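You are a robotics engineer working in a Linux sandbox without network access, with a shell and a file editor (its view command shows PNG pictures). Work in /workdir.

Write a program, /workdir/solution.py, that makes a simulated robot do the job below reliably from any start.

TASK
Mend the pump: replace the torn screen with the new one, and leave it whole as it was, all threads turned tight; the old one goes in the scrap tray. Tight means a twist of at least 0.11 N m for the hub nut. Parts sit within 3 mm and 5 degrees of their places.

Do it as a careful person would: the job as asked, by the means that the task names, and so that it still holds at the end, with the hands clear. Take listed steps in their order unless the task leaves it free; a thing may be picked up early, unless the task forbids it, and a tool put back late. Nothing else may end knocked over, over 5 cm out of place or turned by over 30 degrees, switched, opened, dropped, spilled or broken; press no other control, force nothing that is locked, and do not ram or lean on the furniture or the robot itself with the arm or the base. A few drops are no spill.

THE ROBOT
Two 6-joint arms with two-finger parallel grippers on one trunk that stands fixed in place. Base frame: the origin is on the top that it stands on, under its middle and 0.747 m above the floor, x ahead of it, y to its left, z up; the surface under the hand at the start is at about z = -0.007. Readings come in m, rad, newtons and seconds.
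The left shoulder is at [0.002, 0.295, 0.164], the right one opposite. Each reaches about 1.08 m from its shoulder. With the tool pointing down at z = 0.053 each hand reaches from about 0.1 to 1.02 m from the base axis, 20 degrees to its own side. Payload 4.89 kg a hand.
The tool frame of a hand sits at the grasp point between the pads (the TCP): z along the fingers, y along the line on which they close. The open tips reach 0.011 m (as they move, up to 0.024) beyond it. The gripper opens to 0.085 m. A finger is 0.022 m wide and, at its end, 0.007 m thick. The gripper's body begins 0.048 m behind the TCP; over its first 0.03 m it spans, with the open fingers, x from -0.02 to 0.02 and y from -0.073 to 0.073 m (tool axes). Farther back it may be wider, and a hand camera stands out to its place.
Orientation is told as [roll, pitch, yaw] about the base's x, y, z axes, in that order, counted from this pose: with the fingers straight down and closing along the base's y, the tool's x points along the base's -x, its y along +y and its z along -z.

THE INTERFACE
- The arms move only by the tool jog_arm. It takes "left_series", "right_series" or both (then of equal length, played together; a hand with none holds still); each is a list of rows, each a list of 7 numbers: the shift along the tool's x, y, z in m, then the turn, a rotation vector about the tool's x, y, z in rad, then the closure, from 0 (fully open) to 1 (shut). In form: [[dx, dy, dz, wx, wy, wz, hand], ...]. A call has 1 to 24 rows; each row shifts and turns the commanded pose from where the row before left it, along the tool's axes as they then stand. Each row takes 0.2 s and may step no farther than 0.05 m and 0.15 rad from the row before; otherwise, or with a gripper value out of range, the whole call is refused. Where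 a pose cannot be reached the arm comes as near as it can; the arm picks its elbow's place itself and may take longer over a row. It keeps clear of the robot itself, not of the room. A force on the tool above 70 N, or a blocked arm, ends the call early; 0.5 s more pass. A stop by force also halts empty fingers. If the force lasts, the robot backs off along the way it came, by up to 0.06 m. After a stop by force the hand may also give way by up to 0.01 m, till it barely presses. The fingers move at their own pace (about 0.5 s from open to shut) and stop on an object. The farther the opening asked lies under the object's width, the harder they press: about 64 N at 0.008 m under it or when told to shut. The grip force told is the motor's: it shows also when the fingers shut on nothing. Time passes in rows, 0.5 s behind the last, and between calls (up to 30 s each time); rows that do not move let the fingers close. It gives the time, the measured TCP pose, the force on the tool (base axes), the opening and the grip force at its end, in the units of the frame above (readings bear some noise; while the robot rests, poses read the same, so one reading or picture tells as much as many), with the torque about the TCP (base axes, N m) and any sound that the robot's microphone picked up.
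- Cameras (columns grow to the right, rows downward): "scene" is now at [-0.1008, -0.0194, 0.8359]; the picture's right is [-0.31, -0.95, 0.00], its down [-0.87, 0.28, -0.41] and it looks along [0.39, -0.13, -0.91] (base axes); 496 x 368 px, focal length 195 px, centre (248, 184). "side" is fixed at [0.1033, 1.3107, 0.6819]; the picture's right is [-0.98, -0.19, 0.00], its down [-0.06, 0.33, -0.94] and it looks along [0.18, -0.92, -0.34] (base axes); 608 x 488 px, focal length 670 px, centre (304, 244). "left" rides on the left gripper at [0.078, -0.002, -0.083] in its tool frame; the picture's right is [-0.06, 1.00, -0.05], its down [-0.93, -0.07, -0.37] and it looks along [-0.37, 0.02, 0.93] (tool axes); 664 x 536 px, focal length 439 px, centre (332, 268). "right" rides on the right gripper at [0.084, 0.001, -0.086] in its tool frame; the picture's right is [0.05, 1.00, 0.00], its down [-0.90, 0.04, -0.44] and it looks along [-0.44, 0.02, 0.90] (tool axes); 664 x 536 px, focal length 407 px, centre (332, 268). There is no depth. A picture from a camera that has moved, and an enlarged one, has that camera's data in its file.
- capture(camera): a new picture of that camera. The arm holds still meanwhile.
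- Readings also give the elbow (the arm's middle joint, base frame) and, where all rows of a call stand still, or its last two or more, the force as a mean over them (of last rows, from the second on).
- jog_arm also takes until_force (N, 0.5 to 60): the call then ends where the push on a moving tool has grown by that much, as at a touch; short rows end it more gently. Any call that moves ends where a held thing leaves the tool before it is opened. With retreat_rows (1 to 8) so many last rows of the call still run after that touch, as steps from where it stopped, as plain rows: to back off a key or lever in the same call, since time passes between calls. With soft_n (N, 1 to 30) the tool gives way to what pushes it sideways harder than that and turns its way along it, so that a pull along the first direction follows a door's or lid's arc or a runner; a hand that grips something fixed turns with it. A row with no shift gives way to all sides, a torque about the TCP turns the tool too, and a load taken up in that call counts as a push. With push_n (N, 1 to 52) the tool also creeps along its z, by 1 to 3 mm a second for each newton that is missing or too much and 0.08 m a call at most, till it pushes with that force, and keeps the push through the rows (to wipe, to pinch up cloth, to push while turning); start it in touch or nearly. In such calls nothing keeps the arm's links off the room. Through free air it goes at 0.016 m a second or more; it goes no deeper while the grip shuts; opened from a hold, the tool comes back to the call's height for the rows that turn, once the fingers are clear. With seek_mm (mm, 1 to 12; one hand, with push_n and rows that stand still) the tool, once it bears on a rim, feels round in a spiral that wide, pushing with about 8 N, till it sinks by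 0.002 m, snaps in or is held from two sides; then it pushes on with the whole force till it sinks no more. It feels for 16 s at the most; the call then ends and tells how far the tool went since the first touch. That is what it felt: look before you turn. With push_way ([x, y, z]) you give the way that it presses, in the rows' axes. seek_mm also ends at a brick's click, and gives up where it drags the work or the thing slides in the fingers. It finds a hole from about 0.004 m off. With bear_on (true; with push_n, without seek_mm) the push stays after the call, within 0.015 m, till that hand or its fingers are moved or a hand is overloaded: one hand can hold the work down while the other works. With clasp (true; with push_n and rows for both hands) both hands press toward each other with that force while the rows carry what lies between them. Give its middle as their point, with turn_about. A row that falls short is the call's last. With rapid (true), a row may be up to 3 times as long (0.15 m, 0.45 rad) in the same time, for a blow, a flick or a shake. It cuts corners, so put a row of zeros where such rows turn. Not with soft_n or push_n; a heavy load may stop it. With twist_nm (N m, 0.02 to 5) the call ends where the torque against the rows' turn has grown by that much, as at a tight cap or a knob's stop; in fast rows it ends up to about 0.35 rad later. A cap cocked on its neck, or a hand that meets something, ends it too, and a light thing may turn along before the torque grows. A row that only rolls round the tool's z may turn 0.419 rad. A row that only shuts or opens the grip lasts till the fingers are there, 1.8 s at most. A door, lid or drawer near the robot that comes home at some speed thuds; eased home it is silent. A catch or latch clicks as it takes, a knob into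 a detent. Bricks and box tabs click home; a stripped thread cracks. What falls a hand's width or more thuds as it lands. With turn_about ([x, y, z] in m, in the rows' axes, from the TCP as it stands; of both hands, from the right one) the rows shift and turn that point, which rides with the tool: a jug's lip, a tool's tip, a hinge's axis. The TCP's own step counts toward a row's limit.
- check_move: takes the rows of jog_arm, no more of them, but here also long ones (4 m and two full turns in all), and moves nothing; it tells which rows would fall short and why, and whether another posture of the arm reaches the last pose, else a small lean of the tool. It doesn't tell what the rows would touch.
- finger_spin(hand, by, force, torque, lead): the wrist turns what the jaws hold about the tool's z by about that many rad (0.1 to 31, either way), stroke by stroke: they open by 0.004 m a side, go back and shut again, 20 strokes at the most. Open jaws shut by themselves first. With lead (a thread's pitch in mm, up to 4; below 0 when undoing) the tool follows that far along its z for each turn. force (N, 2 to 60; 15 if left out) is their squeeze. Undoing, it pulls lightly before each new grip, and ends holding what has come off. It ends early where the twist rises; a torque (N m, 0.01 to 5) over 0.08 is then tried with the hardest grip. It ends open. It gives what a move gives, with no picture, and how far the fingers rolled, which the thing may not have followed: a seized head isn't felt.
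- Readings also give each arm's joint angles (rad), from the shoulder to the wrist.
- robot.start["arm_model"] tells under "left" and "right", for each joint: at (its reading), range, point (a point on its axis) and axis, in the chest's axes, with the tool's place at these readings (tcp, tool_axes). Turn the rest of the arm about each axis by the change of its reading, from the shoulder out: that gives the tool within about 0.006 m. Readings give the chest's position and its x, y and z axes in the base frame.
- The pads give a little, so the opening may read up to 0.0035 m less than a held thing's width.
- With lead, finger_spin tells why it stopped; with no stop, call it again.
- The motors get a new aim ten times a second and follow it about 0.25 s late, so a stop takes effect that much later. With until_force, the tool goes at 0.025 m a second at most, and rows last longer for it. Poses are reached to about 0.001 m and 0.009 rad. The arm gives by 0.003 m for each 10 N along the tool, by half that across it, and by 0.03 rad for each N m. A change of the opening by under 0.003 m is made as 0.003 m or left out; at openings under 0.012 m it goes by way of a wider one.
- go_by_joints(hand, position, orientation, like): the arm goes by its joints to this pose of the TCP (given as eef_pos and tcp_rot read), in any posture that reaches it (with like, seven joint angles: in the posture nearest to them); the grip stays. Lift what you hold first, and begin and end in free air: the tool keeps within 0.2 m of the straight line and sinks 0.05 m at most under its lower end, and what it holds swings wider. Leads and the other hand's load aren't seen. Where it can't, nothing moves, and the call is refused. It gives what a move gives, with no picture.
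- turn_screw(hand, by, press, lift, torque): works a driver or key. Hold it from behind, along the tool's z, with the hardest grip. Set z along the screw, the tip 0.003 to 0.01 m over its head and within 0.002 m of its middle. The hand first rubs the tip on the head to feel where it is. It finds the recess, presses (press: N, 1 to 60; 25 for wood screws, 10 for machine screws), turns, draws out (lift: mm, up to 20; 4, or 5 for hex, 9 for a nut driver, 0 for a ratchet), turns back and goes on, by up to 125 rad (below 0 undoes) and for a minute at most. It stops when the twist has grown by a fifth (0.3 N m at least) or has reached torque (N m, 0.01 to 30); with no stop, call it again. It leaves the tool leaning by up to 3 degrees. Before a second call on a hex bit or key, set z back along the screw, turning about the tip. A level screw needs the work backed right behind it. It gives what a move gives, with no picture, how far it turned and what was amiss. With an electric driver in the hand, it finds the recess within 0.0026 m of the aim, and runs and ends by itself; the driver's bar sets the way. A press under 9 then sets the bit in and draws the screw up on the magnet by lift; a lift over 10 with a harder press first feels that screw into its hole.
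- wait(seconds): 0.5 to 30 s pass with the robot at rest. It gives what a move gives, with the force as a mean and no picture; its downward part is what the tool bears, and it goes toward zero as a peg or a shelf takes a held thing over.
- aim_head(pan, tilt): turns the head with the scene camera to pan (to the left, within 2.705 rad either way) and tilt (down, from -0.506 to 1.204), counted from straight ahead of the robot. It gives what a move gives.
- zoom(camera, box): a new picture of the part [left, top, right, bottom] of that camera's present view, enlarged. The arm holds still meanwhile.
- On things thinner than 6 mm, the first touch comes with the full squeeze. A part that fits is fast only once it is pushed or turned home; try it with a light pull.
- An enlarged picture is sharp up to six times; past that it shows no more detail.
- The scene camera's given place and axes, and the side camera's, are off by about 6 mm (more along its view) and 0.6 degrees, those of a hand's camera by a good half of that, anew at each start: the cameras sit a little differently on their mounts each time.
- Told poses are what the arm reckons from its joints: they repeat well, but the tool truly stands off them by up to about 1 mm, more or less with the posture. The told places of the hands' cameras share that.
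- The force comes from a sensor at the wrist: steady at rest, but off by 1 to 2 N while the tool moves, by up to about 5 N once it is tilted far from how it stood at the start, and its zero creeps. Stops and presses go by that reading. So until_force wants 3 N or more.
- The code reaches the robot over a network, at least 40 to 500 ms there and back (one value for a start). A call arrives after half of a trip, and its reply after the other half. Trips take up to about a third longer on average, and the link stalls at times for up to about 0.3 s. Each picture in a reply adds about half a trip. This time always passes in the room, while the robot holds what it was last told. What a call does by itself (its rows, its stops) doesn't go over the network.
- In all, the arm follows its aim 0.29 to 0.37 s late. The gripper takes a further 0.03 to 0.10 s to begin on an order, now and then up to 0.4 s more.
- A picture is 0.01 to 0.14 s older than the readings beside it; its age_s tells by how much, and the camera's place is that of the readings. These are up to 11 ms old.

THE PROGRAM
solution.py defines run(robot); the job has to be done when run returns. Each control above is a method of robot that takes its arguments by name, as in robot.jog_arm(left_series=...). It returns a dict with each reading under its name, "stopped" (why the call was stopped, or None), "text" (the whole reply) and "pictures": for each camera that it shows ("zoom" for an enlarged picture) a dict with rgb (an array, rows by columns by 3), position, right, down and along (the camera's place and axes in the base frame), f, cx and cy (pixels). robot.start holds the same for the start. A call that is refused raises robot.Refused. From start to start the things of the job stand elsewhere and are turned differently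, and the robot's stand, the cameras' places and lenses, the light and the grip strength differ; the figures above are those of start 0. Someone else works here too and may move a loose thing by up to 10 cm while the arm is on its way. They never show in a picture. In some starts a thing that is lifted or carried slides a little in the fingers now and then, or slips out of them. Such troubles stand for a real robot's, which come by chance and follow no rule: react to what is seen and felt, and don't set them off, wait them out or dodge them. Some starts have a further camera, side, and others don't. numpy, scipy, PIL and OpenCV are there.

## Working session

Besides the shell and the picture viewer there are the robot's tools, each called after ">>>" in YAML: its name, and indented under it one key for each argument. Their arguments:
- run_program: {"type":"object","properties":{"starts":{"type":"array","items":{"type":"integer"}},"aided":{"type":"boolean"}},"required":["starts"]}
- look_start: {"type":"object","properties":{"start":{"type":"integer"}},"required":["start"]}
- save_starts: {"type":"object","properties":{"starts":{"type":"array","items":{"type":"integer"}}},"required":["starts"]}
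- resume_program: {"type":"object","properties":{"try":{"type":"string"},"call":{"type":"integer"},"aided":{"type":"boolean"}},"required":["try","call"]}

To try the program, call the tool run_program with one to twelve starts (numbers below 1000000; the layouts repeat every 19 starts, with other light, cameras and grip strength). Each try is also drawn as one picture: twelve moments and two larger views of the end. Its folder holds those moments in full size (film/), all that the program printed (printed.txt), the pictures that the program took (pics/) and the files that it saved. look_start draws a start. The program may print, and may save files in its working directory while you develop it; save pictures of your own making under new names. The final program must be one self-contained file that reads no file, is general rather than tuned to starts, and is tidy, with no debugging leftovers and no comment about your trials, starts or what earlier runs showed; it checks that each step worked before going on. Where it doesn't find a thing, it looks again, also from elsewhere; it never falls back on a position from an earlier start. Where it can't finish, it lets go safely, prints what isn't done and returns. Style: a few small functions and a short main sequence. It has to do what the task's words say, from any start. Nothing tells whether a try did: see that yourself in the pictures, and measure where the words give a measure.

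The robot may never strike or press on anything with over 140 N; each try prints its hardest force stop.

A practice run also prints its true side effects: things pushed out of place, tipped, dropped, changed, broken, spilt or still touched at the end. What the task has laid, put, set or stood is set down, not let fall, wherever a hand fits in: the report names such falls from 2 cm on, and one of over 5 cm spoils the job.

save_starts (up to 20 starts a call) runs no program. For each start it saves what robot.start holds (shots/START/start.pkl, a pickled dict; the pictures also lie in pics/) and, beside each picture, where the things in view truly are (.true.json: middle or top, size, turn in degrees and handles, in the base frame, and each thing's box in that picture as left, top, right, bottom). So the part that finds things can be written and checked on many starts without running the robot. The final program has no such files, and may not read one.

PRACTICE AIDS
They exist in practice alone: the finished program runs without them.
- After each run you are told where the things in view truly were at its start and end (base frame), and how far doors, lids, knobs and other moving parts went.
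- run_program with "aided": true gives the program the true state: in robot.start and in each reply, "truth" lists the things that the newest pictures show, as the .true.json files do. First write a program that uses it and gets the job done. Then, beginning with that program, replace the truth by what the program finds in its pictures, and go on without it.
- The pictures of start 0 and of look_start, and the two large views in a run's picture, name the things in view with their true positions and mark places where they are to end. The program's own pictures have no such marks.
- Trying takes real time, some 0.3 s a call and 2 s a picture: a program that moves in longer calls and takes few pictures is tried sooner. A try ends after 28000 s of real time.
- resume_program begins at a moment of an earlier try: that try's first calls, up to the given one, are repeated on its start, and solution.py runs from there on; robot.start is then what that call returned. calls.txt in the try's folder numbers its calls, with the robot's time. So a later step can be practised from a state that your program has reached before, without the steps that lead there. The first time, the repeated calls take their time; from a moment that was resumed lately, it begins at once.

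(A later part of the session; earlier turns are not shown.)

```bash
cd /workdir && sed -n 326,434p dev/main.py
```

```text
        for shift in (0, -0.07, -0.12):
            self.survey(shift)
            score = 0
            for scale in np.arange(0.9, 1.22, 0.035):
                guard = pump_parts(scale)['guard']
                found = self.best_match(self.pictures, guard, 0.35, guard.seat, 0.3)
                if found[0] > score:
                    (score, pump), self.scale = found, scale
            error, self.tray = min((match_tray(pic, 0) for pic in self.pictures), key=lambda tray: tray[0])
            if score > 0.2 and error < 0.03:
                self.pump = pump
                self.hands.sort(key=lambda hand: abs(pump - hand.base))
                self.free = np.any([bare_bench(pic) for pic in self.pictures], 0)
                return
        raise Trouble('the pump or the tray is not to be seen')

    def calibrate(self, hand):
        """Find the pump's axis and the error in the camera's told place from three views of the cap."""
        self.make_way_for(hand)
        cap, bearing = pump_parts(self.scale)['cap'], np.angle(self.pump - hand.base)
        over = self.z + PUMP_TOP * self.scale + 0.04
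        hand.grip(0.07)
        hand.travel(self.pump, over, bearing - 1.4, 0)
        rows, seen = [], []
        for swing, aside in ((-1.4, 0.01j), (0, -0.05j), (1.4, 0.01j)):
            hand.go(self.pump - hand.sign * aside * np.exp(1j * (bearing + swing)), over, bearing + swing)
            pic = hand.look()
            score, xy = match(pic, cap, self.pump, self.z + cap.seat, 0.04)
            if score < 0.2:
                raise Trouble('the cap is not to be seen')
            ray = [xy.real, xy.imag, self.z + cap.seat + 0.01] - pic['position']
            rows.append(np.c_[np.eye(2), -np.c_[np.eye(2), -ray[:2] / ray[2]] @ pic['tool']])
            seen += [xy.real, xy.imag]
        solution, misfit = np.linalg.lstsq(np.vstack(rows), seen, rcond=None)[:2]
        self.pump = complex(*solution[:2])
        hand.camera_error += solution[2:]

    def touch(self, hand, xy, z, yaw):
        """Feel for the height of a surface that lies at about z."""
        hand.travel(xy, z + 0.03, yaw, 0)
        hand.grip(0)
        if not hand.go(z=z - 0.03, step=0.003, until_force=4):
            raise Trouble('nothing was felt where a surface should be')
        height = hand.aim[2]
        hand.go(z=height + 0.03)
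        return height

    def measure(self):
        """Feel how high the bench and the pump are, true both cameras and note how the parts sit."""
        near, far = self.hands
        self.parts = pump_parts(self.scale)
        self.search(self.parts['new screen'])
        self.calibrate(near)
        top = self.touch(near, self.pump, PUMP_TOP * self.scale, near.aim[5])
        xy, yaw = self.spare_place(near, self.parts['cap'], 0)
        self.z = self.touch(near, xy, 0, yaw)
        self.scale = (top - self.z) / PUMP_TOP
        for hand in (far, near):
            hand.camera_error[:] = 0
            self.calibrate(hand)
        self.parts = pump_parts(self.scale)
        self.stack = [part for name, part in reversed(self.parts.items()) if name != 'new screen']
        for part in self.stack:
            part.xy, part.z, part.hand = self.pump, self.z + part.seat, near
        new, arm = self.parts['new screen'], self.parts['spray arm']
        self.search(new)
        for part, place in ((new, new.xy), (self.parts['torn screen'], self.tray)):
            part.hand = max(self.hands, key=lambda hand: hand.sign * (place - self.pump).imag)
        near.go(self.pump, top + 0.04, self.open_side(), LEAN)
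        arm.home = arm.turn = grip_turn(near.look(), arm)

    def open_side(self):
        """The direction from the pump in which a leaning hand is clear of both arms."""
        return -1.13 * self.hands[0].sign

    def search(self, part):
        """Find a part that lies on the bench in the pictures of the last survey."""
        score, xy = self.best_match(self.pictures, part, 0.3, self.z, 0.65)
        if score < 0.25:
            raise Trouble(f'the {part.name} is not to be seen')
        part.xy, part.z = xy, self.z

    # ------------------------------------------------------------ room to work in

    def crowding(self, blocked, discs):
        """How much the given discs (place, radius) lack of a safe gap to the blocked cells."""
        gaps = ndimage.distance_transform_edt(~blocked) * CELL
        total = 0
        for xy, radius in discs:
            cell = (xy - GRID[0, 0]) / CELL
            gap = ndimage.map_coordinates(gaps, [cell.real, cell.imag], order=1) - radius
            total = total + np.exp(-gap / 0.015)
        return total

    def arm_crowding(self, hand, xy, yaw, lean):
        """How near the hand and the wrist come to tall things and to the limits of their reach."""
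        tall = ndimage.binary_opening(~self.free, np.ones((3, 3)))
        low = [(self.tray, 0.15), (self.parts['new screen'].xy, 0.1)]
        for place, radius in low + [(each.base, 0.16) for each in self.hands]:
            tall &= abs(GRID - place) > radius
        tall |= (abs(GRID) < 0.11) | (abs(GRID - self.pump) < 0.12)
        way = np.exp(1j * yaw)
        wrist, camera = xy + 0.27 * np.sin(lean) * way, xy + 0.135 * np.sin(lean - 0.63) * way
        ahead = np.exp(1j * hand.heading(wrist))
        discs = [(xy, 0.06), (camera, 0.03), (wrist, 0.05), (wrist - 0.1 * ahead, 0.05),
                 (wrist + (0.133j * hand.sign - 0.1) * ahead, 0.05)]
        reach = abs(wrist - hand.base)
        return (self.crowding(tall, discs) + np.exp((0.29 - reach) / 0.008) + np.exp((reach - 0.7) / 0.05)
                + 0.1 * abs(yaw - np.angle(xy - hand.base)))
```

View /workdir/start0/pics/000_side.png

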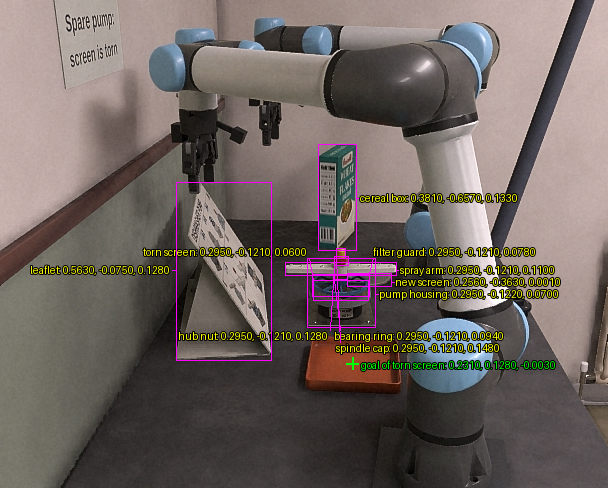

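```bash
cd /workdir && cat dev/main.py dev/harness.py > solution.py && python -c "import solution"
```

```text
(no output)
```

>>> run_program:
  starts: [0,3,5,8]
  aided: true

```text
start 0: the program ran to its end; ended at 905 s after 510 calls; force stops 0; side effects: none; picture: runs/017_start0/film.png
truly, at the start (base frame, m): pump housing middle [0.295, -0.122, 0.07], turned -169.0 degrees; new screen middle [0.256, -0.363, 0.001], turned 129.0 degrees; filter guard middle [0.295, -0.121, 0.078], turned -169.0 degrees; bearing ring middle [0.295, -0.121, 0.094], turned -169.0 degrees; spray arm middle [0.295, -0.121, 0.11], turned -169.0 degrees; hub nut middle [0.295, -0.121, 0.128], turned -169.0 degrees; spindle cap middle [0.295, -0.121, 0.148], turned -169.0 degrees; torn screen middle [0.295, -0.121, 0.06], turned -169.0 degrees; scrap tray top [0.231, 0.128, -0.003], turned -84.0 degrees; leaflet middle [0.563, -0.075, 0.128], turned -73.0 degrees; cereal box middle [0.381, -0.657, 0.133], turned -99.0 degrees
truly, at the end (base frame, m): pump housing middle [0.293, -0.121, 0.07], turned -169.0 degrees; new screen middle [0.294, -0.12, 0.06], turned -160.0 degrees; filter guard middle [0.294, -0.12, 0.078], turned -169.0 degrees; bearing ring middle [0.294, -0.12, 0.094], turned 119.0 degrees; spray arm middle [0.294, -0.12, 0.11], turned -167.0 degrees; hub nut middle [0.293, -0.12, 0.128], turned 3.0 degrees; spindle cap middle [0.293, -0.12, 0.149], turned 149.0 degrees; torn screen middle [0.233, 0.131, 0.005], turned 132.0 degrees; scrap tray top [0.231, 0.128, -0.003], turned -84.0 degrees
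], 149.0, 0, 0.139)
   | 500 heard: snap
  let_go 501 cap right None pose [0.2935, -0.1192, 0.1827, -0.003, -0.003, 0.904] F [-0.8, 0.9, -0.6] Tz 0.0 w 0.0364 0.0 ([0.293, -0.12, 0.149], 149.0, 0, 0.139)
  touch 505  right 0.15882304758465082 pose [0.2924, -0.1198, 0.1884, -0.003, -0.005, 0.904] F [-0.5, 0.6, -0.6] Tz 0.01 w 0.0 45.4 
  touch 508  right 0.15895779725979717 pose [0.2922, -0.12, 0.1892, -0.005, -0.007, 0.904] F [-0.4, 1.2, -0.9] Tz 0.0 w 0.0 44.9 
The pump is mended.
END t 904.7
.............................................................................................................................................................................................................................................................................................................................................................................................................................................................................................................................................................................................................................................................................................................................................................................................................................................................................................................................................................................................................................................................................................................................................................................................................................................................................................................................................................................................................................................................................................................................................................................................................................................................................................................................................................................................................................................................................................................................................................................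...................................................................................................

start 3: the program ran to its end; ended at 396 s after 229 calls; force stops 0; side effects: wash guard was dropped, not set down; picture: runs/017_start3/film.png
truly, at the start (base frame, m): pump housing middle [0.181, 0.167, 0.075], turned -76.0 degrees; new screen middle [0.343, 0.41, 0.008], turned 55.0 degrees; filter guard middle [0.18, 0.167, 0.083], turned -76.0 degrees; spray arm middle [0.18, 0.167, 0.115], turned -76.0 degrees; hub nut middle [0.18, 0.167, 0.132], turned -76.0 degrees; spindle cap middle [0.18, 0.167, 0.152], turned -76.0 degrees; torn screen middle [0.18, 0.167, 0.066], turned -76.0 degrees; scrap tray top [0.329, -0.032, 0.004], turned -94.0 degrees; leaflet middle [0.627, 0.364, 0.123], turned -101.0 degrees
truly, at the end (base frame, m): 
m would meet the other arm; short by 0.006 m and 0.0 rad)
guard: the left hand cannot reach its goal
  let_go 227 guard left None pose [0.1104, -0.1697, 0.1938, -0.002, 0.55, -0.147] F [-1.2, 0.4, -0.4] Tz 0.05 w 0.0493 0.2 ([0.157, -0.032, 0.011], -21.0, 172, -0.007)
Stopped because the left hand cannot reach its goal. Not done: take off the guard, scrap the torn screen, refit the new screen, refit the guard, refit the ring, refit the spray arm, screw on the nut, press on the cap.
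END t 396.4
................................................................................................................................................................................................................................................................................................................................................................................................................................................................................................................................................................................................................................................................................................................................................................................................................................................................................................................................................................................................................................................................................................................................................................................................................................................................................................................................................................................................................................................................................................................................................................................................................................................................................................................................................................................................................................................................................................................................................................................................................................................................................

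start 5: the program ran to its end; ended at 805 s after 490 calls; force stops 0; side effects: none; picture: runs/017_start5/film.png
truly, at the start (base frame, m): pump housing middle [0.289, 0.062, 0.076], turned -82.0 degrees; new screen middle [0.262, 0.293, 0.007], turned 145.0 degrees; filter guard middle [0.288, 0.062, 0.084], turned -82.0 degrees; spray arm middle [0.288, 0.062, 0.116], turned -82.0 degrees; hub nut middle [0.288, 0.062, 0.134], turned 9.0 degrees; spindle cap middle [0.288, 0.062, 0.154], turned -82.0 degrees; torn screen middle [0.288, 0.062, 0.066], turned -82.0 degrees; scrap tray top [0.181, -0.212, 0.002], turned -90.0 degrees; soda can middle [0.562, 0.424, 0.059], turned 76.0 degrees; leaflet middle [0.526, 0.04, 0.125], turned -80.0 degrees; honey jar middle [0.322, 0.482, 0.046], turned 118.0 degrees; instant noodle cup middle [0.39, -0.455, 0.048], turned 178.0 degrees
truly, at the end (base frame, m): pump housing middle [0.286, 0.064, 0.076], turned -134.0 degrees; new screen middle [0.285, 0.064, 0.066], turned -4.0 degrees; filter guard middle [0.285, 0.064, 0.084], turned -165.0 degrees; spray arm middle [0.285, 0.064, 0.116], turned -116.0 degrees; hub nut middle [0.285, 0.064, 0.134], turned 133.0 degrees; spindle cap middle [0.12, 0.12, 0.008], turned -103.0 degrees; torn screen middle [0.184, -0.214, 0.011], turned 6.0 degrees; scrap tray top [0.181, -0.212, 0.002], turned -90.0 degrees
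5, 0.0, -1.03] F [3.1, 2.8, 1.9] Tz 0.05 w 0.03 95.4 ([0.287, 0.065, 0.134], 142.0, 0, 0.127)
     stroke 485 z 0.1372 F [-1.1, -0.4, 1.4] Tz 0.2 w 0.03 ([0.285, 0.064, 0.134], 133.0, 0, 0.127)
nut: the nut binds before it is home
  let_go 488 nut left None pose [0.2835, 0.068, 0.1905, 0.007, 0.005, -1.232] F [-0.4, -0.1, 0.6] Tz -0.01 w 0.0456 0.3 ([0.285, 0.064, 0.134], 133.0, 0, 0.127)
Stopped because the nut binds before it is home. Not done: screw on the nut, press on the cap.
END t 805.4
.............................................................................................................................................................................................................................................................................................................................................................................................................................................................................................................................................................................................................................................................................................................................................................................................................................................................................................................................................................................................................................................................................................................................................................................................................................................................................................................................................................................................................................................................................................................................................................................................................................................................................................................................................................................................................................................................................................................................................................................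...................................................................................................

start 8: the program ran to its end; ended at 943 s after 494 calls; force stops 0; side effects: none; picture: runs/017_start8/film.png
truly, at the start (base frame, m): pump housing middle [0.424, 0.078, 0.079], turned -127.0 degrees; new screen middle [0.25, 0.347, 0.001], turned -32.0 degrees; filter guard middle [0.423, 0.079, 0.088], turned -127.0 degrees; bearing ring middle [0.423, 0.079, 0.106], turned -127.0 degrees; spray arm middle [0.423, 0.079, 0.124], turned -127.0 degrees; hub nut middle [0.423, 0.079, 0.146], turned 50.0 degrees; spindle cap middle [0.423, 0.079, 0.167], turned -127.0 degrees; torn screen middle [0.423, 0.079, 0.068], turned -127.0 degrees; scrap tray top [0.293, -0.149, -0.004], turned -92.0 degrees; paper towel roll middle [0.465, 0.383, 0.131], turned -133.0 degrees; leaflet middle [0.677, 0.157, 0.119], turned -95.0 degrees
truly, at the end (base frame, m): pump housing middle [0.424, 0.078, 0.079], turned -127.0 degrees; new screen middle [0.423, 0.079, 0.068], turned -65.0 degrees; filter guard middle [0.423, 0.079, 0.088], turned -128.0 degrees; spray arm middle [0.423, 0.08, 0.124], turned -128.0 degrees; hub nut middle [0.423, 0.079, 0.144], turned -97.0 degrees; spindle cap middle [0.423, 0.079, 0.167], turned -117.0 degrees; torn screen middle [0.297, -0.149, 0.005], turned -75.0 degrees; scrap tray top [0.294, -0.149, -0.004], turned -92.0 degrees; paper towel roll middle [0.465, 0.383, 0.131], turned -133.0 degrees
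0.168], -117.0, 0, 0.157)
  let_go 475 cap left None pose [0.4216, 0.0794, 0.2025, 0.006, -0.003, -0.757] F [0.0, 0.3, -1.0] Tz 0.0 w 0.0396 0.0 ([0.423, 0.079, 0.168], -117.0, 0, 0.157)
  touch 479  left 0.1795346070481697 pose [0.4222, 0.0793, 0.2093, 0.005, -0.005, -0.749] F [0.4, -0.2, -0.9] Tz -0.03 w 0.0 35.0 
   | 487 heard: snap
  touch 492  left 0.17794279773896327 pose [0.4224, 0.0797, 0.2082, 0.0, 0.003, -0.756] F [0.2, 0.2, -0.8] Tz -0.01 w 0.0 34.5 
The pump is mended.
END t 943.2
.............................................................................................................................................................................................................................................................................................................................................................................................................................................................................................................................................................................................................................................................................................................................................................................................................................................................................................................................................................................................................................................................................................................................................................................................................................................................................................................................................................................................................................................................................................................................................................................................................................................................................................................................................................................................................................................................................................................................................................................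...................................................................................................
```

```bash
cd /workdir && cut -c1-230 runs/017_start0/printed.txt | head -230
```

```text
  find_work 20   (0.2965,-0.1218) (0.2316,0.1278) z 0.0000 scale 0.970 cpu 11.8 ([0.295, -0.122, 0.07], -169.0, 0, -0.007) [0.152, 0.153, 0.154]
  search 20 new screen  (0.2564,-0.3618) ([0.256, -0.363, 0.001], 129.0, 0, -0.007)
     match 26 cap span 0.04 score 0.51 (0.2945,-0.1199) err mm (-0.5+1.1j) dz 2.6
     match 28 cap span 0.04 score 0.46 (0.2935,-0.1198) err mm (-1.5+1.2j) dz 2.6
     match 30 cap span 0.04 score 0.48 (0.2936,-0.1208) err mm (-1.4+0.2j) dz 2.6
  calibrate 30  right (0.2942,-0.1204) [-0.3 -0.7  0.6] ([0.295, -0.121, 0.148], -169.0, 0, 0.138)
  touch 35  right 0.15763142881271405 pose [0.2938, -0.1203, 0.187, 0.0, 0.006, 2.299] F [-0.6, -0.5, -0.3] Tz 0.0 w 0.0 51.2 
  spare_place 35 cap right (0.4300,-0.2800) 0.36
  touch 40  right -0.007188488101917662 pose [0.4297, -0.2796, 0.0231, -0.002, -0.003, 0.36] F [-0.3, 0.2, -1.0] Tz -0.01 w 0.0 50.8 
     match 48 cap span 0.04 score 0.54 (0.2946,-0.1184) err mm (-0.4+2.6j) dz -0.3
     match 50 cap span 0.04 score 0.61 (0.2935,-0.1189) err mm (-1.5+2.1j) dz -0.3
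     match 52 cap span 0.04 score 0.60 (0.2935,-0.1223) err mm (-1.5-1.3j) dz -0.3
  calibrate 52  left (0.2944,-0.1203) [ 0.3  1.4 -3.5] ([0.295, -0.121, 0.148], -169.0, 0, 0.138)
     match 60 cap span 0.04 score 0.54 (0.2959,-0.1206) err mm (0.9+0.4j) dz -0.3
     match 62 cap span 0.04 score 0.50 (0.2938,-0.1180) err mm (-1.2+3j) dz -0.3
     match 64 cap span 0.04 score 0.52 (0.2931,-0.1198) err mm (-1.9+1.2j) dz -0.3
  calibrate 64  right (0.2944,-0.1204) [-0.6 -0.8  3.8] ([0.295, -0.121, 0.148], -169.0, 0, 0.138)
  search 64 new screen  (0.2552,-0.3628) ([0.256, -0.363, 0.001], 129.0, 0, -0.007)
     turn spray arm 13.4 err 2.4
  measure 66   (0.2944,-0.1204) (0.2316,0.1278) z -0.0072 scale 0.999 cpu 5.6 ([0.295, -0.122, 0.07], -169.0, 0, -0.007) [0.152, 0.153, 0.154]
== call 66 t 108.6 pull_off ('cap',)
     match 72 cap span 0.025 score 0.54 (0.2943,-0.1202) err mm (-0.7+0.8j) dz -0.3
    feel 75  right False pose [0.2943, -0.1204, 0.1394, -0.003, 0.002, 0.911] F [-0.5, -0.6, -0.2] Tz 0.01 w 0.0372 0.0 
  grasp 76 cap right None pose [0.2945, -0.1205, 0.1396, -0.001, 0.002, 0.911] F [0.0, -1.5, 0.7] Tz 0.0 w 0.0207 63.1 ([0.295, -0.121, 0.148], -169.0, 0, 0.138)
    feel 81  left True pose [0.2797, -0.059, 0.0725, 0.002, 0.803, 1.126] F [-1.8, 1.4, 1.5] Tz 0.32 w 0.0 53.6 
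   | 84 heard: pop
    feel 89  right False pose [0.2944, -0.1207, 0.1565, -0.003, 0.002, 0.911] F [-0.2, -0.1, -0.3] Tz -0.01 w 0.0207 63.9 
  lift 90 cap right None pose [0.2942, -0.1198, 0.3104, -0.001, 0.002, 0.911] F [0.1, -0.3, -0.9] Tz 0.0 w 0.0207 63.7 ([0.294, -0.12, 0.318], -169.0, 0, 0.308)
  spare_place 90 cap right (0.4100,-0.4000) 0.06
    feel 94  right True pose [0.4102, -0.4005, -0.0056, 0.002, -0.003, 0.054] F [0.3, 0.1, 1.2] Tz 0.01 w 0.0204 63.1 
  let_go 96 cap right None pose [0.41, -0.4003, 0.0346, 0.002, -0.003, 0.054] F [0.4, -0.6, -1.0] Tz 0.01 w 0.0367 0.0 ([0.41, -0.401, 0.003], 157.0, 0, -0.007)
  set_down 96 cap right None pose [0.41, -0.4003, 0.0346, 0.002, -0.003, 0.054] F [0.4, -0.6, -1.0] Tz 0.01 w 0.0367 0.0 ([0.41, -0.401, 0.003], 157.0, 0, -0.007)
== call 96 t 157.7 unscrew ('nut',)
     match 102 nut span 0.025 score 0.47 (0.2940,-0.1204) err mm (-1+0.6j) dz 0.2
     turn nut 33.5 err -0.0
    feel 106  right False pose [0.294, -0.1203, 0.1237, -0.002, -0.005, 0.58] F [0.1, -0.3, -0.1] Tz 0.01 w 0.0459 0.1 
  grasp 107 nut right None pose [0.2943, -0.1206, 0.1239, -0.003, -0.007, 0.58] F [0.0, -0.1, -0.2] Tz 0.03 w 0.0297 64.1 ([0.295, -0.121, 0.128], -169.0, 0, 0.12)
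     stroke 109 z 0.1242 F [0.4, 1.2, -9.7] Tz -0.03 w 0.0297 ([0.295, -0.121, 0.128], -14.0, 0, 0.121)
     stroke 115 z 0.1251 F [-0.2, 0.0, -6.4] Tz -0.04 w 0.0297 ([0.295, -0.121, 0.129], -58.0, 0, 0.122)
     stroke 121 z 0.1259 F [2.2, -1.0, -7.9] Tz -0.03 w 0.0297 ([0.295, -0.121, 0.13], -103.0, 0, 0.123)
     stroke 127 z 0.1268 F [2.8, -0.7, -7.3] Tz -0.04 w 0.0297 ([0.295, -0.121, 0.131], -149.0, 0, 0.124)
     stroke 133 z 0.1274 F [0.3, 0.3, -6.7] Tz -0.03 w 0.0297 ([0.295, -0.121, 0.132], 166.0, 0, 0.125)
     stroke 139 z 0.1281 F [2.7, -0.9, -7.8] Tz -0.04 w 0.0297 ([0.295, -0.121, 0.133], 121.0, 0, 0.126)
     stroke 145 z 0.1292 F [-0.4, 0.5, -7.5] Tz -0.04 w 0.0297 ([0.295, -0.121, 0.134], 76.0, 0, 0.127)
     stroke 151 z 0.1296 F [-1.2, -0.3, -4.0] Tz -0.03 w 0.0297 ([0.295, -0.121, 0.135], 31.0, 0, 0.128)
     stroke 157 z 0.1321 F [-1.1, -0.3, -0.1] Tz -0.01 w 0.0297 ([0.294, -0.12, 0.138], -14.0, 0, 0.131)
    feel 158  right False pose [0.2937, -0.1203, 0.1575, -0.002, 0.004, 3.2922] F [-0.5, 0.0, -0.5] Tz -0.02 w 0.0297 63.6 
  lift 159 nut right None pose [0.2933, -0.1205, 0.3095, -0.002, 0.002, 3.2922] F [-0.4, 0.3, -0.4] Tz -0.01 w 0.0297 63.9 ([0.294, -0.121, 0.316], -14.0, 0, 0.308)
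  spare_place 159 nut right (0.4000,-0.3200) 0.29
    feel 163  right True pose [0.4005, -0.32, -0.0065, 0.0, -0.002, 0.282] F [0.3, -0.3, 1.1] Tz 0.0 w 0.0297 63.9 
  let_go 165 nut right None pose [0.4005, -0.32, 0.034, 0.0, -0.003, 0.282] F [-0.4, -1.0, -0.7] Tz -0.01 w 0.0456 0.1 ([0.401, -0.32, 0.0], 174.0, 0, -0.007)
  set_down 165 nut right None pose [0.4005, -0.32, 0.034, 0.0, -0.003, 0.282] F [-0.4, -1.0, -0.7] Tz -0.01 w 0.0456 0.1 ([0.401, -0.32, 0.0], 174.0, 0, -0.007)
== call 165 t 283.5 take_off ('spray arm',)
     match 170 spray arm span 0.025 score 0.51 (0.2946,-0.1209) err mm (-0.4+0.1j) dz -0.3
     turn spray arm 11.9 err 0.9
    feel 173  right False pose [0.2951, -0.1205, 0.1036, 0.0, 0.0, 0.208] F [-0.9, -0.3, -0.1] Tz 0.02 w 0.0591 0.1 
  grasp 174 spray arm right None pose [0.295, -0.1207, 0.1039, 0.002, 0.0, 0.208] F [-0.8, -0.2, 0.7] Tz 0.0 w 0.0437 63.4 ([0.295, -0.121, 0.11], -169.0, 0, 0.1)
    feel 175  right False pose [0.2949, -0.1208, 0.1574, 0.002, 0.0, 0.208] F [-0.6, -0.1, -1.3] Tz -0.01 w 0.0437 63.2 
  lift 176 spray arm right None pose [0.2944, -0.1212, 0.3106, 0.0, 0.0, 0.208] F [-0.4, -0.7, -0.8] Tz -0.01 w 0.0437 63.4 ([0.294, -0.121, 0.317], -169.0, 0, 0.307)
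  spare_place 176 spray arm right (0.3700,-0.4700) 0.19
    feel 179  right True pose [0.3703, -0.4705, -0.0047, -0.002, 0.0, 0.19] F [-0.2, -1.1, 1.0] Tz -0.01 w 0.0431 62.6 
  let_go 181 spray arm right None pose [0.3696, -0.4702, 0.0358, -0.002, 0.0, 0.19] F [0.0, -0.7, -0.2] Tz -0.01 w 0.0591 0.0 ([0.37, -0.471, 0.002], -174.0, 0, -0.007)
  set_down 181 spray arm right None pose [0.3696, -0.4702, 0.0358, -0.002, 0.0, 0.19] F [0.0, -0.7, -0.2] Tz -0.01 w 0.0591 0.0 ([0.37, -0.471, 0.002], -174.0, 0, -0.007)
== call 181 t 312.7 take_off ('ring',)
     match 186 ring span 0.025 score 0.48 (0.2941,-0.1212) err mm (-0.9-0.2j) dz 0.4
    feel 190  right False pose [0.294, -0.1206, 0.089, 0.001, -0.002, 0.904] F [-0.2, -0.8, 0.3] Tz 0.0 w 0.0451 0.1 
  grasp 191 ring right None pose [0.294, -0.1207, 0.089, 0.001, -0.004, 0.904] F [0.1, -0.5, 0.5] Tz 0.01 w 0.03 64.2 ([0.294, -0.121, 0.094], -168.0, 1, 0.087)
    feel 192  right False pose [0.2938, -0.1208, 0.156, 0.001, -0.002, 0.904] F [-0.5, -0.5, -1.1] Tz 0.0 w 0.03 64.0 
  lift 193 ring right None pose [0.2933, -0.1209, 0.3085, 0.001, -0.002, 0.904] F [-1.0, -0.7, -1.6] Tz -0.01 w 0.03 63.6 ([0.294, -0.121, 0.314], -168.0, 1, 0.307)
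  spare_place 193 ring right (0.4700,-0.3700) 0.12
    feel 197  right True pose [0.47, -0.3703, -0.0058, -0.005, 0.004, 0.117] F [0.3, 0.1, 1.1] Tz 0.0 w 0.03 63.9 
  let_go 199 ring right None pose [0.4697, -0.3703, 0.0341, -0.007, 0.002, 0.117] F [-0.5, 0.0, -0.4] Tz -0.01 w 0.0448 0.1 ([0.47, -0.371, -0.001], 147.0, 0, -0.007)
  set_down 199 ring right None pose [0.4697, -0.3703, 0.0341, -0.007, 0.002, 0.117] F [-0.5, 0.0, -0.4] Tz -0.01 w 0.0448 0.1 ([0.47, -0.371, -0.001], 147.0, 0, -0.007)
== call 199 t 344.5 take_off ('guard',)
     match 205 guard span 0.025 score 0.75 (0.2936,-0.1203) err mm (-0.4-0.3j) dz 0.2
     turn guard 34.1 err 0.6
    feel 211  right False pose [0.294, -0.1198, 0.076, -0.009, 0.546, 1.377] F [-0.3, -1.1, 0.4] Tz 0.05 w 0.0501 0.0 
  grasp 212 guard right None pose [0.294, -0.1198, 0.0761, -0.01, 0.546, 1.377] F [-0.1, -1.2, 0.6] Tz 0.02 w 0.0333 63.9 ([0.294, -0.12, 0.078], -169.0, 0, 0.068)
    feel 213  right False pose [0.2934, -0.1199, 0.1628, -0.01, 0.546, 1.377] F [-0.7, -0.8, -0.3] Tz 0.05 w 0.0333 63.5 
  lift 214 guard right None pose [0.2932, -0.1197, 0.3108, -0.009, 0.546, 1.377] F [-0.2, -1.5, -0.3] Tz 0.02 w 0.0333 63.7 ([0.294, -0.12, 0.312], -169.0, 0, 0.303)
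  spare_place 214 guard right (0.2700,-0.5900) -2.08
    feel 219  right True pose [0.2696, -0.591, 0.0049, 0.001, 0.548, -2.084] F [-1.9, -0.2, -1.2] Tz -0.16 w 0.0333 62.0 
  let_go 221 guard right None pose [0.27, -0.5906, 0.0459, 0.001, 0.546, -2.084] F [-1.4, 0.2, -1.6] Tz -0.16 w 0.0501 0.1 ([0.269, -0.593, 0.002], -7.0, 0, -0.007)
  set_down 221 guard right None pose [0.27, -0.5906, 0.0459, 0.001, 0.546, -2.084] F [-1.4, 0.2, -1.6] Tz -0.16 w 0.0501 0.1 ([0.269, -0.593, 0.002], -7.0, 0, -0.007)
== call 221 t 386.6 scrap ('torn screen',)
  sight_tray 226  left (0.2305,0.1298) [0.231, 0.128, 0.005]
     match 231 torn screen span 0.025 score 0.60 (0.2944,-0.1210) err mm (-0.6-1j) dz -0.3
    feel 234  left False pose [0.2945, -0.1212, 0.0571, -0.005, 0.55, 1.124] F [-1.2, 1.3, -0.9] Tz 0.15 w 0.0473 0.0 
  grasp 235 torn screen left None pose [0.2945, -0.1211, 0.0572, -0.003, 0.55, 1.124] F [-1.5, 1.0, -0.9] Tz 0.15 w 0.0316 63.7 ([0.295, -0.121, 0.06], -169.0, 0, 0.051)
   | STOP 236 stopped in row 11 (left hand): the held thing left the tool; the commanded pose is now the measured one
torn screen: stopped in row 11 (left hand): the held thing left the tool; the commanded pose is now the measured one
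  let_go 238 torn screen left None pose [0.2938, -0.1206, 0.1826, -0.003, 0.548, 1.126] F [-1.3, 0.9, -0.8] Tz 0.12 w 0.0476 0.0 ([0.294, -0.121, 0.06], -172.0, 0, 0.051)
  sight_tray 242  left (0.2306,0.1298) [0.231, 0.128, 0.005]
     match 246 torn screen span 0.025 score 0.60 (0.2942,-0.1211) err mm (0.2-0.1j) dz -0.3
    feel 249  left False pose [0.2939, -0.1222, 0.0569, 0.003, 0.553, 1.131] F [-1.3, 1.0, -0.4] Tz 0.16 w 0.0473 0.1 
  grasp 250 torn screen left None pose [0.2939, -0.1222, 0.0569, 0.005, 0.553, 1.131] F [-1.1, 1.2, -0.5] Tz 0.15 w 0.03 63.1 ([0.295, -0.12, 0.06], 175.0, 0, 0.051)
    feel 251  left False pose [0.2937, -0.1224, 0.1601, 0.003, 0.553, 1.131] F [-1.4, 1.0, -1.1] Tz 0.13 w 0.03 63.7 
  lift 252 torn screen left None pose [0.2932, -0.1222, 0.3089, 0.005, 0.553, 1.131] F [-1.4, 1.4, -1.2] Tz 0.15 w 0.03 63.6 ([0.294, -0.12, 0.312], 175.0, 0, 0.303)
    feel 256  left True pose [0.2306, 0.1301, 0.002, 0.0, 0.553, 0.36] F [0.1, 0.4, 0.3] Tz 0.08 w 0.03 64.0 
  let_go 258 torn screen left None pose [0.2308, 0.1302, 0.0425, 0.0, 0.552, 0.36] F [-0.3, 0.8, -0.9] Tz 0.08 w 0.0476 0.1 ([0.233, 0.131, 0.005], 132.0, 0, -0.003)
  set_down 258 torn screen left None pose [0.2308, 0.1302, 0.0425, 0.0, 0.552, 0.36] F [-0.3, 0.8, -0.9] Tz 0.08 w 0.0476 0.1 ([0.233, 0.131, 0.005], 132.0, 0, -0.003)
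     match 261 torn screen span 0.025 score 0.76 (0.2321,0.1304) err mm (-0.9-0.6j) dz -0.2
  sight_tray 265  left (0.2298,0.1293) [0.231, 0.128, 0.005]
== call 265 t 466.7 refit ('new screen',)
     match 271 housing span 0.025 score 0.51 (0.3001,-0.1220) err mm (5.1-1j) dz -0.2
     match 277 new screen span 0.025 score 0.90 (0.2551,-0.3624) err mm (-0.9+0.6j) dz -0.2
    feel 281  right False pose [0.2552, -0.3617, -0.0006, -0.005, 0.553, -0.112] F [0.7, -0.2, 0.4] Tz 0.01 w 0.0468 0.1 
  grasp 282 new screen right None pose [0.255, -0.3625, -0.001, -0.005, 0.553, -0.112] F [1.1, 0.5, 0.8] Tz 0.06 w 0.0319 63.7 ([0.255, -0.363, 0.001], 129.0, 0, -0.007)
  lift 283 new screen right None pose [0.2555, -0.3613, 0.3088, -0.005, 0.553, -0.112] F [1.2, 0.1, -0.3] Tz 0.01 w 0.0319 63.2 ([0.256, -0.362, 0.311], 129.0, 0, 0.303)
    feel 287  right True pose [0.3003, -0.1224, 0.1531, -0.005, 0.548, 1.129] F [-0.1, 0.3, 1.4] Tz 0.06 w 0.0319 63.7 
   | 288 the right tool went since the first touch: [-0.003, 0.0, -0.0266]
   | STOP 288 stopped in row 2 (right hand): it sank and bears again, or is held from two sides; the commanded pose is now the measured one
    feel 289  right True pose [0.2976, -0.1224, 0.1267, 0.002, 0.553, 1.134] F [1.0, 0.0, 0.8] Tz -0.02 w 0.0319 63.9 
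   | 290 the right tool went since the first touch: [-0.0035, 0.0017, -0.0693]
    feel 291  right True pose [0.2939, -0.1207, 0.0571, 0.0, 0.564, 1.131] F [0.8, -0.3, 0.5] Tz 0.01 w 0.0319 63.3 
  thread_on 291 new screen right None pose [0.2939, -0.1207, 0.0571, 0.0, 0.564, 1.131] F [0.8, -0.3, 0.5] Tz 0.01 w 0.0319 63.3 ([0.294, -0.121, 0.06], -160.0, 0, 0.051)
  let_go 293 new screen right None pose [0.2925, -0.1193, 0.1829, -0.01, 0.562, 1.126] F [-0.1, -0.1, 0.7] Tz 0.04 w 0.0468 0.1 ([0.294, -0.121, 0.06], -160.0, 0, 0.051)
== call 293 t 522.4 refit ('guard',)
     match 297 new screen span 0.025 score 0.70 (0.2935,-0.1210) err mm (-0.5+0j) dz -0.3
     match 300 new screen span 0.025 score 0.69 (0.2937,-0.1209) err mm (-0.3+0.1j) dz -0.3
     match 306 guard span 0.025 score 0.72 (0.2693,-0.5922) err mm (0.3+0.8j) dz -0.2
     turn guard 15.9 err 0.4
    feel 309  right False pose [0.2693, -0.5921, 0.0004, 0.0, 0.552, -2.08] F [-1.4, 0.3, -1.6] Tz -0.15 w 0.0496 0.1 
  grasp 310 guard right None pose [0.2693, -0.5922, 0.0004, 0.0, 0.55, -2.08] F [-1.4, 0.3, -1.4] Tz -0.14 w 0.0333 63.0 ([0.269, -0.593, 0.002], -7.0, 0, -0.007)
  lift 311 guard right None pose [0.2689, -0.592, 0.31, -0.002, 0.552, -2.081] F [-1.6, 1.0, -1.5] Tz -0.18 w 0.0333 63.6 ([0.269, -0.593, 0.312], -7.0, 0, 0.302)
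    feel 316  right True pose [0.2939, -0.1216, 0.105, 0.0, 0.552, 1.377] F [-1.2, -3.2, -1.5] Tz 0.06 w 0.0333 63.3 
   | 317 the right tool went since the first touch: [-0.0008, -0.0009, -0.0005]
    feel 318  right True pose [0.2931, -0.1222, 0.0788, 0.002, 0.536, 1.367] F [-0.7, 0.5, 0.6] Tz 0.1 w 0.0333 63.5 
  thread_on 318 guard right None pose [0.2931, -0.1222, 0.0788, 0.002, 0.536, 1.367] F [-0.7, 0.5, 0.6] Tz 0.1 w 0.0333 63.5 ([0.294, -0.12, 0.078], -169.0, 0, 0.068)
  let_go 320 guard right None pose [0.2931, -0.1249, 0.1832, 0.002, 0.534, 1.368] F [-0.5, 0.4, -0.6] Tz 0.07 w 0.0501 0.1 ([0.294, -0.12, 0.078], -169.0, 0, 0.068)
     match 324 guard span 0.025 score 0.67 (0.2935,-0.1209) err mm (-0.5-0.9j) dz 0.2
     turn guard 33.7 err 0.2
== call 324 t 591.7 refit ('ring',)
     match 326 guard span 0.025 score 0.68 (0.2934,-0.1210) err mm (-0.6-1j) dz 0.2
     turn guard 33.7 err 0.2
     match 332 ring span 0.025 score 0.81 (0.4696,-0.3704) err mm (-0.4+0.6j) dz -0.2
   !! MOVED 335 bearing ring [0.47, -0.371, -0.001] -> [0.419, -0.355, -0.001] 145.0 0
    feel 335  right False pose [0.4705, -0.3701, -0.0045, 0.002, 0.004, 0.119] F [-0.9, 0.2, 0.0] Tz 0.0 w 0.0448 0.0 
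ring: the jaws did not shut on the ring
  let_go 339 ring right None pose [0.4698, -0.3703, 0.0352, 0.002, 0.004, 0.119] F [-0.9, 0.7, -0.3] Tz -0.01 w 0.0451 0.1 ([0.419, -0.355, -0.001], 145.0, 0, -0.007)
     match 345 guard span 0.025 score 0.69 (0.2935,-0.1207) err mm (-0.5-0.7j) dz 0.2
     turn guard 33.7 err 0.2
     match 351 ring span 0.025 score 0.00 (0.4460,-0.3741) err mm (27-19.1j) dz -0.2
     match 354 ring span 0.17 score 0.89 (0.4178,-0.3549) err mm (-1.2+0.1j) dz -0.2
     match 357 ring span 0.025 score 0.80 (0.4193,-0.3550) err mm (0.3-0j) dz -0.2
    feel 360  right False pose [0.4193, -0.3551, -0.005, -0.002, -0.003, 1.38] F [-0.7, 0.5, 0.1] Tz 0.01 w 0.0451 0.1 
  grasp 361 ring right None pose [0.4193, -0.3551, -0.0049, -0.002, -0.003, 1.38] F [-0.3, 0.3, -0.3] Tz 0.0 w 0.028 63.8 ([0.42, -0.355, -0.001], 146.0, 0, -0.007)
  lift 362 ring right None pose [0.4183, -0.3551, 0.3097, -0.002, -0.003, 1.38] F [-0.5, 0.0, -1.0] Tz -0.01 w 0.028 63.5 ([0.419, -0.355, 0.314], 146.0, 0, 0.307)
    feel 366  right True pose [0.2936, -0.1203, 0.09, 0.001, 0.003, 0.906] F [-0.4, 0.5, 0.9] Tz 0.01 w 0.028 64.1 
  thread_on 366 ring right None pose [0.2936, -0.1203, 0.09, 0.001, 0.003, 0.906] F [-0.4, 0.5, 0.9] Tz 0.01 w 0.028 64.1 ([0.294, -0.12, 0.094], 119.0, 0, 0.087)
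  let_go 368 ring right None pose [0.293, -0.1208, 0.1828, 0.002, 0.002, 0.906] F [-0.5, 0.4, -0.3] Tz -0.01 w 0.0448 0.0 ([0.294, -0.12, 0.094], 119.0, 0, 0.087)
== call 368 t 658.1 refit ('spray arm',)
     match 371 ring span 0.025 score 0.49 (0.2938,-0.1202) err mm (-0.2-0.2j) dz 0.4
     match 377 spray arm span 0.025 score 0.63 (0.3695,-0.4705) err mm (-0.5+0.5j) dz -0.2
     turn spray arm 6.7 err 0.7
    feel 380  right False pose [0.3699, -0.4708, -0.0046, 0.0, -0.007, 0.115] F [-0.6, 0.0, 0.6] Tz 0.01 w 0.0588 0.0 
  grasp 381 spray arm right None pose [0.3698, -0.4707, -0.0045, 0.0, -0.007, 0.115] F [-0.7, 0.6, 0.6] Tz 0.02 w 0.0437 63.2 ([0.37, -0.471, 0.002], -174.0, 0, -0.007)
  lift 382 spray arm right None pose [0.3689, -0.4703, 0.3109, 0.002, -0.007, 0.115] F [-0.6, 0.6, -1.4] Tz 0.0 w 0.0437 63.1 ([0.369, -0.47, 0.317], -174.0, 0, 0.308)
    feel 385  right True pose [0.2937, -0.12, 0.1034, 0.0, -0.003, 0.232] F [-1.4, 0.4, 0.5] Tz 0.02 w 0.0437 63.4 
  thread_on 385 spray arm right None pose [0.2937, -0.12, 0.1034, 0.0, -0.003, 0.232] F [-1.4, 0.4, 0.5] Tz 0.02 w 0.0437 63.4 ([0.294, -0.12, 0.11], -167.0, 0, 0.101)
  let_go 387 spray arm right None pose [0.2939, -0.1201, 0.1828, 0.0, -0.005, 0.232] F [-0.8, 0.5, -0.2] Tz 0.0 w 0.0591 0.0 ([0.294, -0.12, 0.11], -167.0, 0, 0.101)
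     match 390 spray arm span 0.025 score 0.49 (0.2936,-0.1201) err mm (-0.4-0.1j) dz -0.3
     turn spray arm 13.4 err 0.4
== call 390 t 691.4 screw_on ('nut',)
     match 392 spray arm span 0.025 score 0.49 (0.2936,-0.1201) err mm (-0.4-0.1j) dz -0.3
     turn spray arm 13.4 err 0.4
     match 398 nut span 0.025 score 0.69 (0.4008,-0.3205) err mm (-0.2-0.5j) dz -0.2
     turn nut 15.1 err -1.4
    feel 401  right False pose [0.4014, -0.3202, -0.0045, -0.009, 0.0, 1.834] F [-0.9, 0.4, -0.2] Tz 0.01 w 0.0459 0.1 
  grasp 402 nut right None pose [0.4015, -0.3202, -0.0044, -0.009, 0.0, 1.834] F [-0.8, 0.5, -0.1] Tz 0.0 w 0.0297 63.7 ([0.402, -0.32, 0.0], 173.0, 0, -0.007)
  lift 403 nut right None pose [0.3993, -0.3211, 0.309, -0.009, 0.0, 1.834] F [-0.7, 0.5, -0.5] Tz 0.0 w 0.0297 64.0 ([0.4, -0.321, 0.313], 173.0, 0, 0.306)
    feel 407  right True pose [0.2948, -0.1191, 0.1499, 0.002, 0.002, 0.782] F [-0.6, 0.3, 1.2] Tz 0.02 w 0.0297 63.1 
   | 408 the right tool went since the first touch: [-0.0018, -0.0007, -0.0178]
   | STOP 408 stopped in row 2 (right hand): it sank and bears again, or is held from two sides; the commanded pose is now the measured one
    feel 409  right True pose [0.2929, -0.12, 0.132, 0.002, 0.002, 0.782] F [-0.9, 0.5, 0.4] Tz 0.01 w 0.0297 63.3 
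  thread_on 409 nut right None pose [0.2929, -0.12, 0.132, 0.002, 0.002, 0.782] F [-0.9, 0.5, 0.4] Tz 0.01 w 0.0297 63.3 ([0.293, -0.12, 0.136], 113.0, 0, 0.129)
  let_go 411 nut right None pose [0.2927, -0.1202, 0.1829, 0.002, 0.0, 0.782] F [-0.7, 0.8, -0.7] Tz 0.0 w 0.0456 0.0 ([0.293, -0.12, 0.136], 113.0, 0, 0.129)
     match 414 nut span 0.025 score 0.52 (0.2925,-0.1200) err mm (-0.5-0j) dz 0.2
     turn nut 0.2 err -0.3
    feel 417  right False pose [0.2932, -0.12, 0.1322, 0.002, 0.002, 0.782] F [-0.5, 0.8, 0.4] Tz 0.02 w 0.0456 0.0 
  grasp 418 nut right None pose [0.2933, -0.12, 0.1324, 0.004, 0.002, 0.78] F [-0.4, 0.5, 0.3] Tz 0.0 w 0.0297 63.4 ([0.293, -0.12, 0.136], 112.0, 0, 0.129)
     stroke 420 z 0.1318 F [-3.4, -0.4, 5.0] Tz 0.03 w 0.0297 ([0.293, -0.12, 0.136], -58.0, 0, 0.128)
     stroke 426 z 0.1309 F [-1.0, 0.0, 2.8] Tz 0.03 w 0.0297 ([0.293, -0.12, 0.135], -14.0, 0, 0.127)
     stroke 432 z 0.1298 F [-1.3, -0.5, 2.5] Tz 0.03 w 0.0297 ([0.293, -0.12, 0.134], 32.0, 0, 0.126)
     stroke 438 z 0.1295 F [-1.0, 0.5, 3.1] Tz 0.02 w 0.0297 ([0.293, -0.12, 0.133], 76.0, 0, 0.125)
     stroke 444 z 0.1291 F [-1.7, -0.2, 3.0] Tz 0.02 w 0.0297 ([0.293, -0.12, 0.131], 121.0, 0, 0.124)
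     stroke 450 z 0.1279 F [-0.8, -0.3, 2.5] Tz 0.03 w 0.0297 ([0.293, -0.12, 0.13], 166.0, 0, 0.123)
     stroke 456 z 0.1266 F [-1.2, 0.1, 2.9] Tz 0.02 w 0.0297 ([0.293, -0.12, 0.129], -149.0, 0, 0.122)
     stroke 463 z 0.1256 F [-1.0, 0.1, 2.7] Tz 0.03 w 0.0297 ([0.293, -0.12, 0.128], -104.0, 0, 0.121)
     stroke 471 z 0.1250 F [-0.6, 0.1, 0.0] Tz 0.0 w 0.0297 ([0.293, -0.12, 0.128], 3.0, 0, 0.12)
  let_go 476 nut right None pose [0.2929, -0.1202, 0.1842, 0.0, 0.0, -1.142] F [-1.3, 0.6, -0.2] Tz 0.0 w 0.0456 0.1 ([0.293, -0.12, 0.128], 3.0, 0, 0.12)
== call 476 t 853.5 press_on ('cap',)
     match 482 nut span 0.025 score 0.49 (0.2927,-0.1200) err mm (-0.3+0j) dz 0.2
     turn nut 26.6 err 1.1
     match 488 cap span 0.025 score 0.57 (0.4098,-0.4000) err mm (-0.2+1j) dz -0.2
    feel 491  right False pose [0.4105, -0.3994, -0.0048, -0.005, -0.005, 1.056] F [-0.5, 0.5, -0.2] Tz 0.03 w 0.0364 0.1 
  grasp 492 cap right None pose [0.4105, -0.3994, -0.0047, -0.005, -0.005, 1.056] F [-0.7, 0.4, -0.3] Tz 0.03 w 0.0207 63.9 ([0.41, -0.401, 0.003], 157.0, 0, -0.007)
  lift 493 cap right None pose [0.4089, -0.3995, 0.3099, -0.005, -0.005, 1.056] F [-0.8, 0.0, -0.7] Tz 0.01 w 0.0207 63.9 ([0.409, -0.401, 0.317], 157.0, 0, 0.307)
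    feel 497  right True pose [0.293, -0.1202, 0.1492, -0.003, -0.003, 0.904] F [-0.8, 0.5, 0.5] Tz 0.02 w 0.0207 63.8 
   | 498 the right tool went since the first touch: [0.0003, 0.0004, -0.0074]
   | STOP 498 stopped in row 2 (right hand): it sank and bears again, or is held from two sides; the commanded pose is now the measured one
    feel 499  right True pose [0.2936, -0.1189, 0.1412, -0.003, -0.003, 0.904] F [-0.5, 0.7, 0.6] Tz 0.03 w 0.0207 63.7 
  thread_on 499 cap right None pose [0.2936, -0.1189, 0.1412, -0.003, -0.003, 0.904] F [-0.5, 0.7, 0.6] Tz 0.03 w 0.0207 63.7 ([0.293, -0.12, 0.149], 149.0, 0, 0.139)
   | 500 heard: snap
  let_go 501 cap right None pose [0.2935, -0.1192, 0.1827, -0.003, -0.003, 0.904] F [-0.8, 0.9, -0.6] Tz 0.0 w 0.0364 0.0 ([0.293, -0.12, 0.149], 149.0, 0, 0.139)
  touch 505  right 0.15882304758465082 pose [0.2924, -0.1198, 0.1884, -0.003, -0.005, 0.904] F [-0.5, 0.6, -0.6] Tz 0.01 w 0.0 45.4 
  touch 508  right 0.15895779725979717 pose [0.2922, -0.12, 0.1892, -0.005, -0.007, 0.904] F [-0.4, 1.2, -0.9] Tz 0.0 w 0.0 44.9 
The pump is mended.
END t 904.7
......................................................................................................................................................................................................................................
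```

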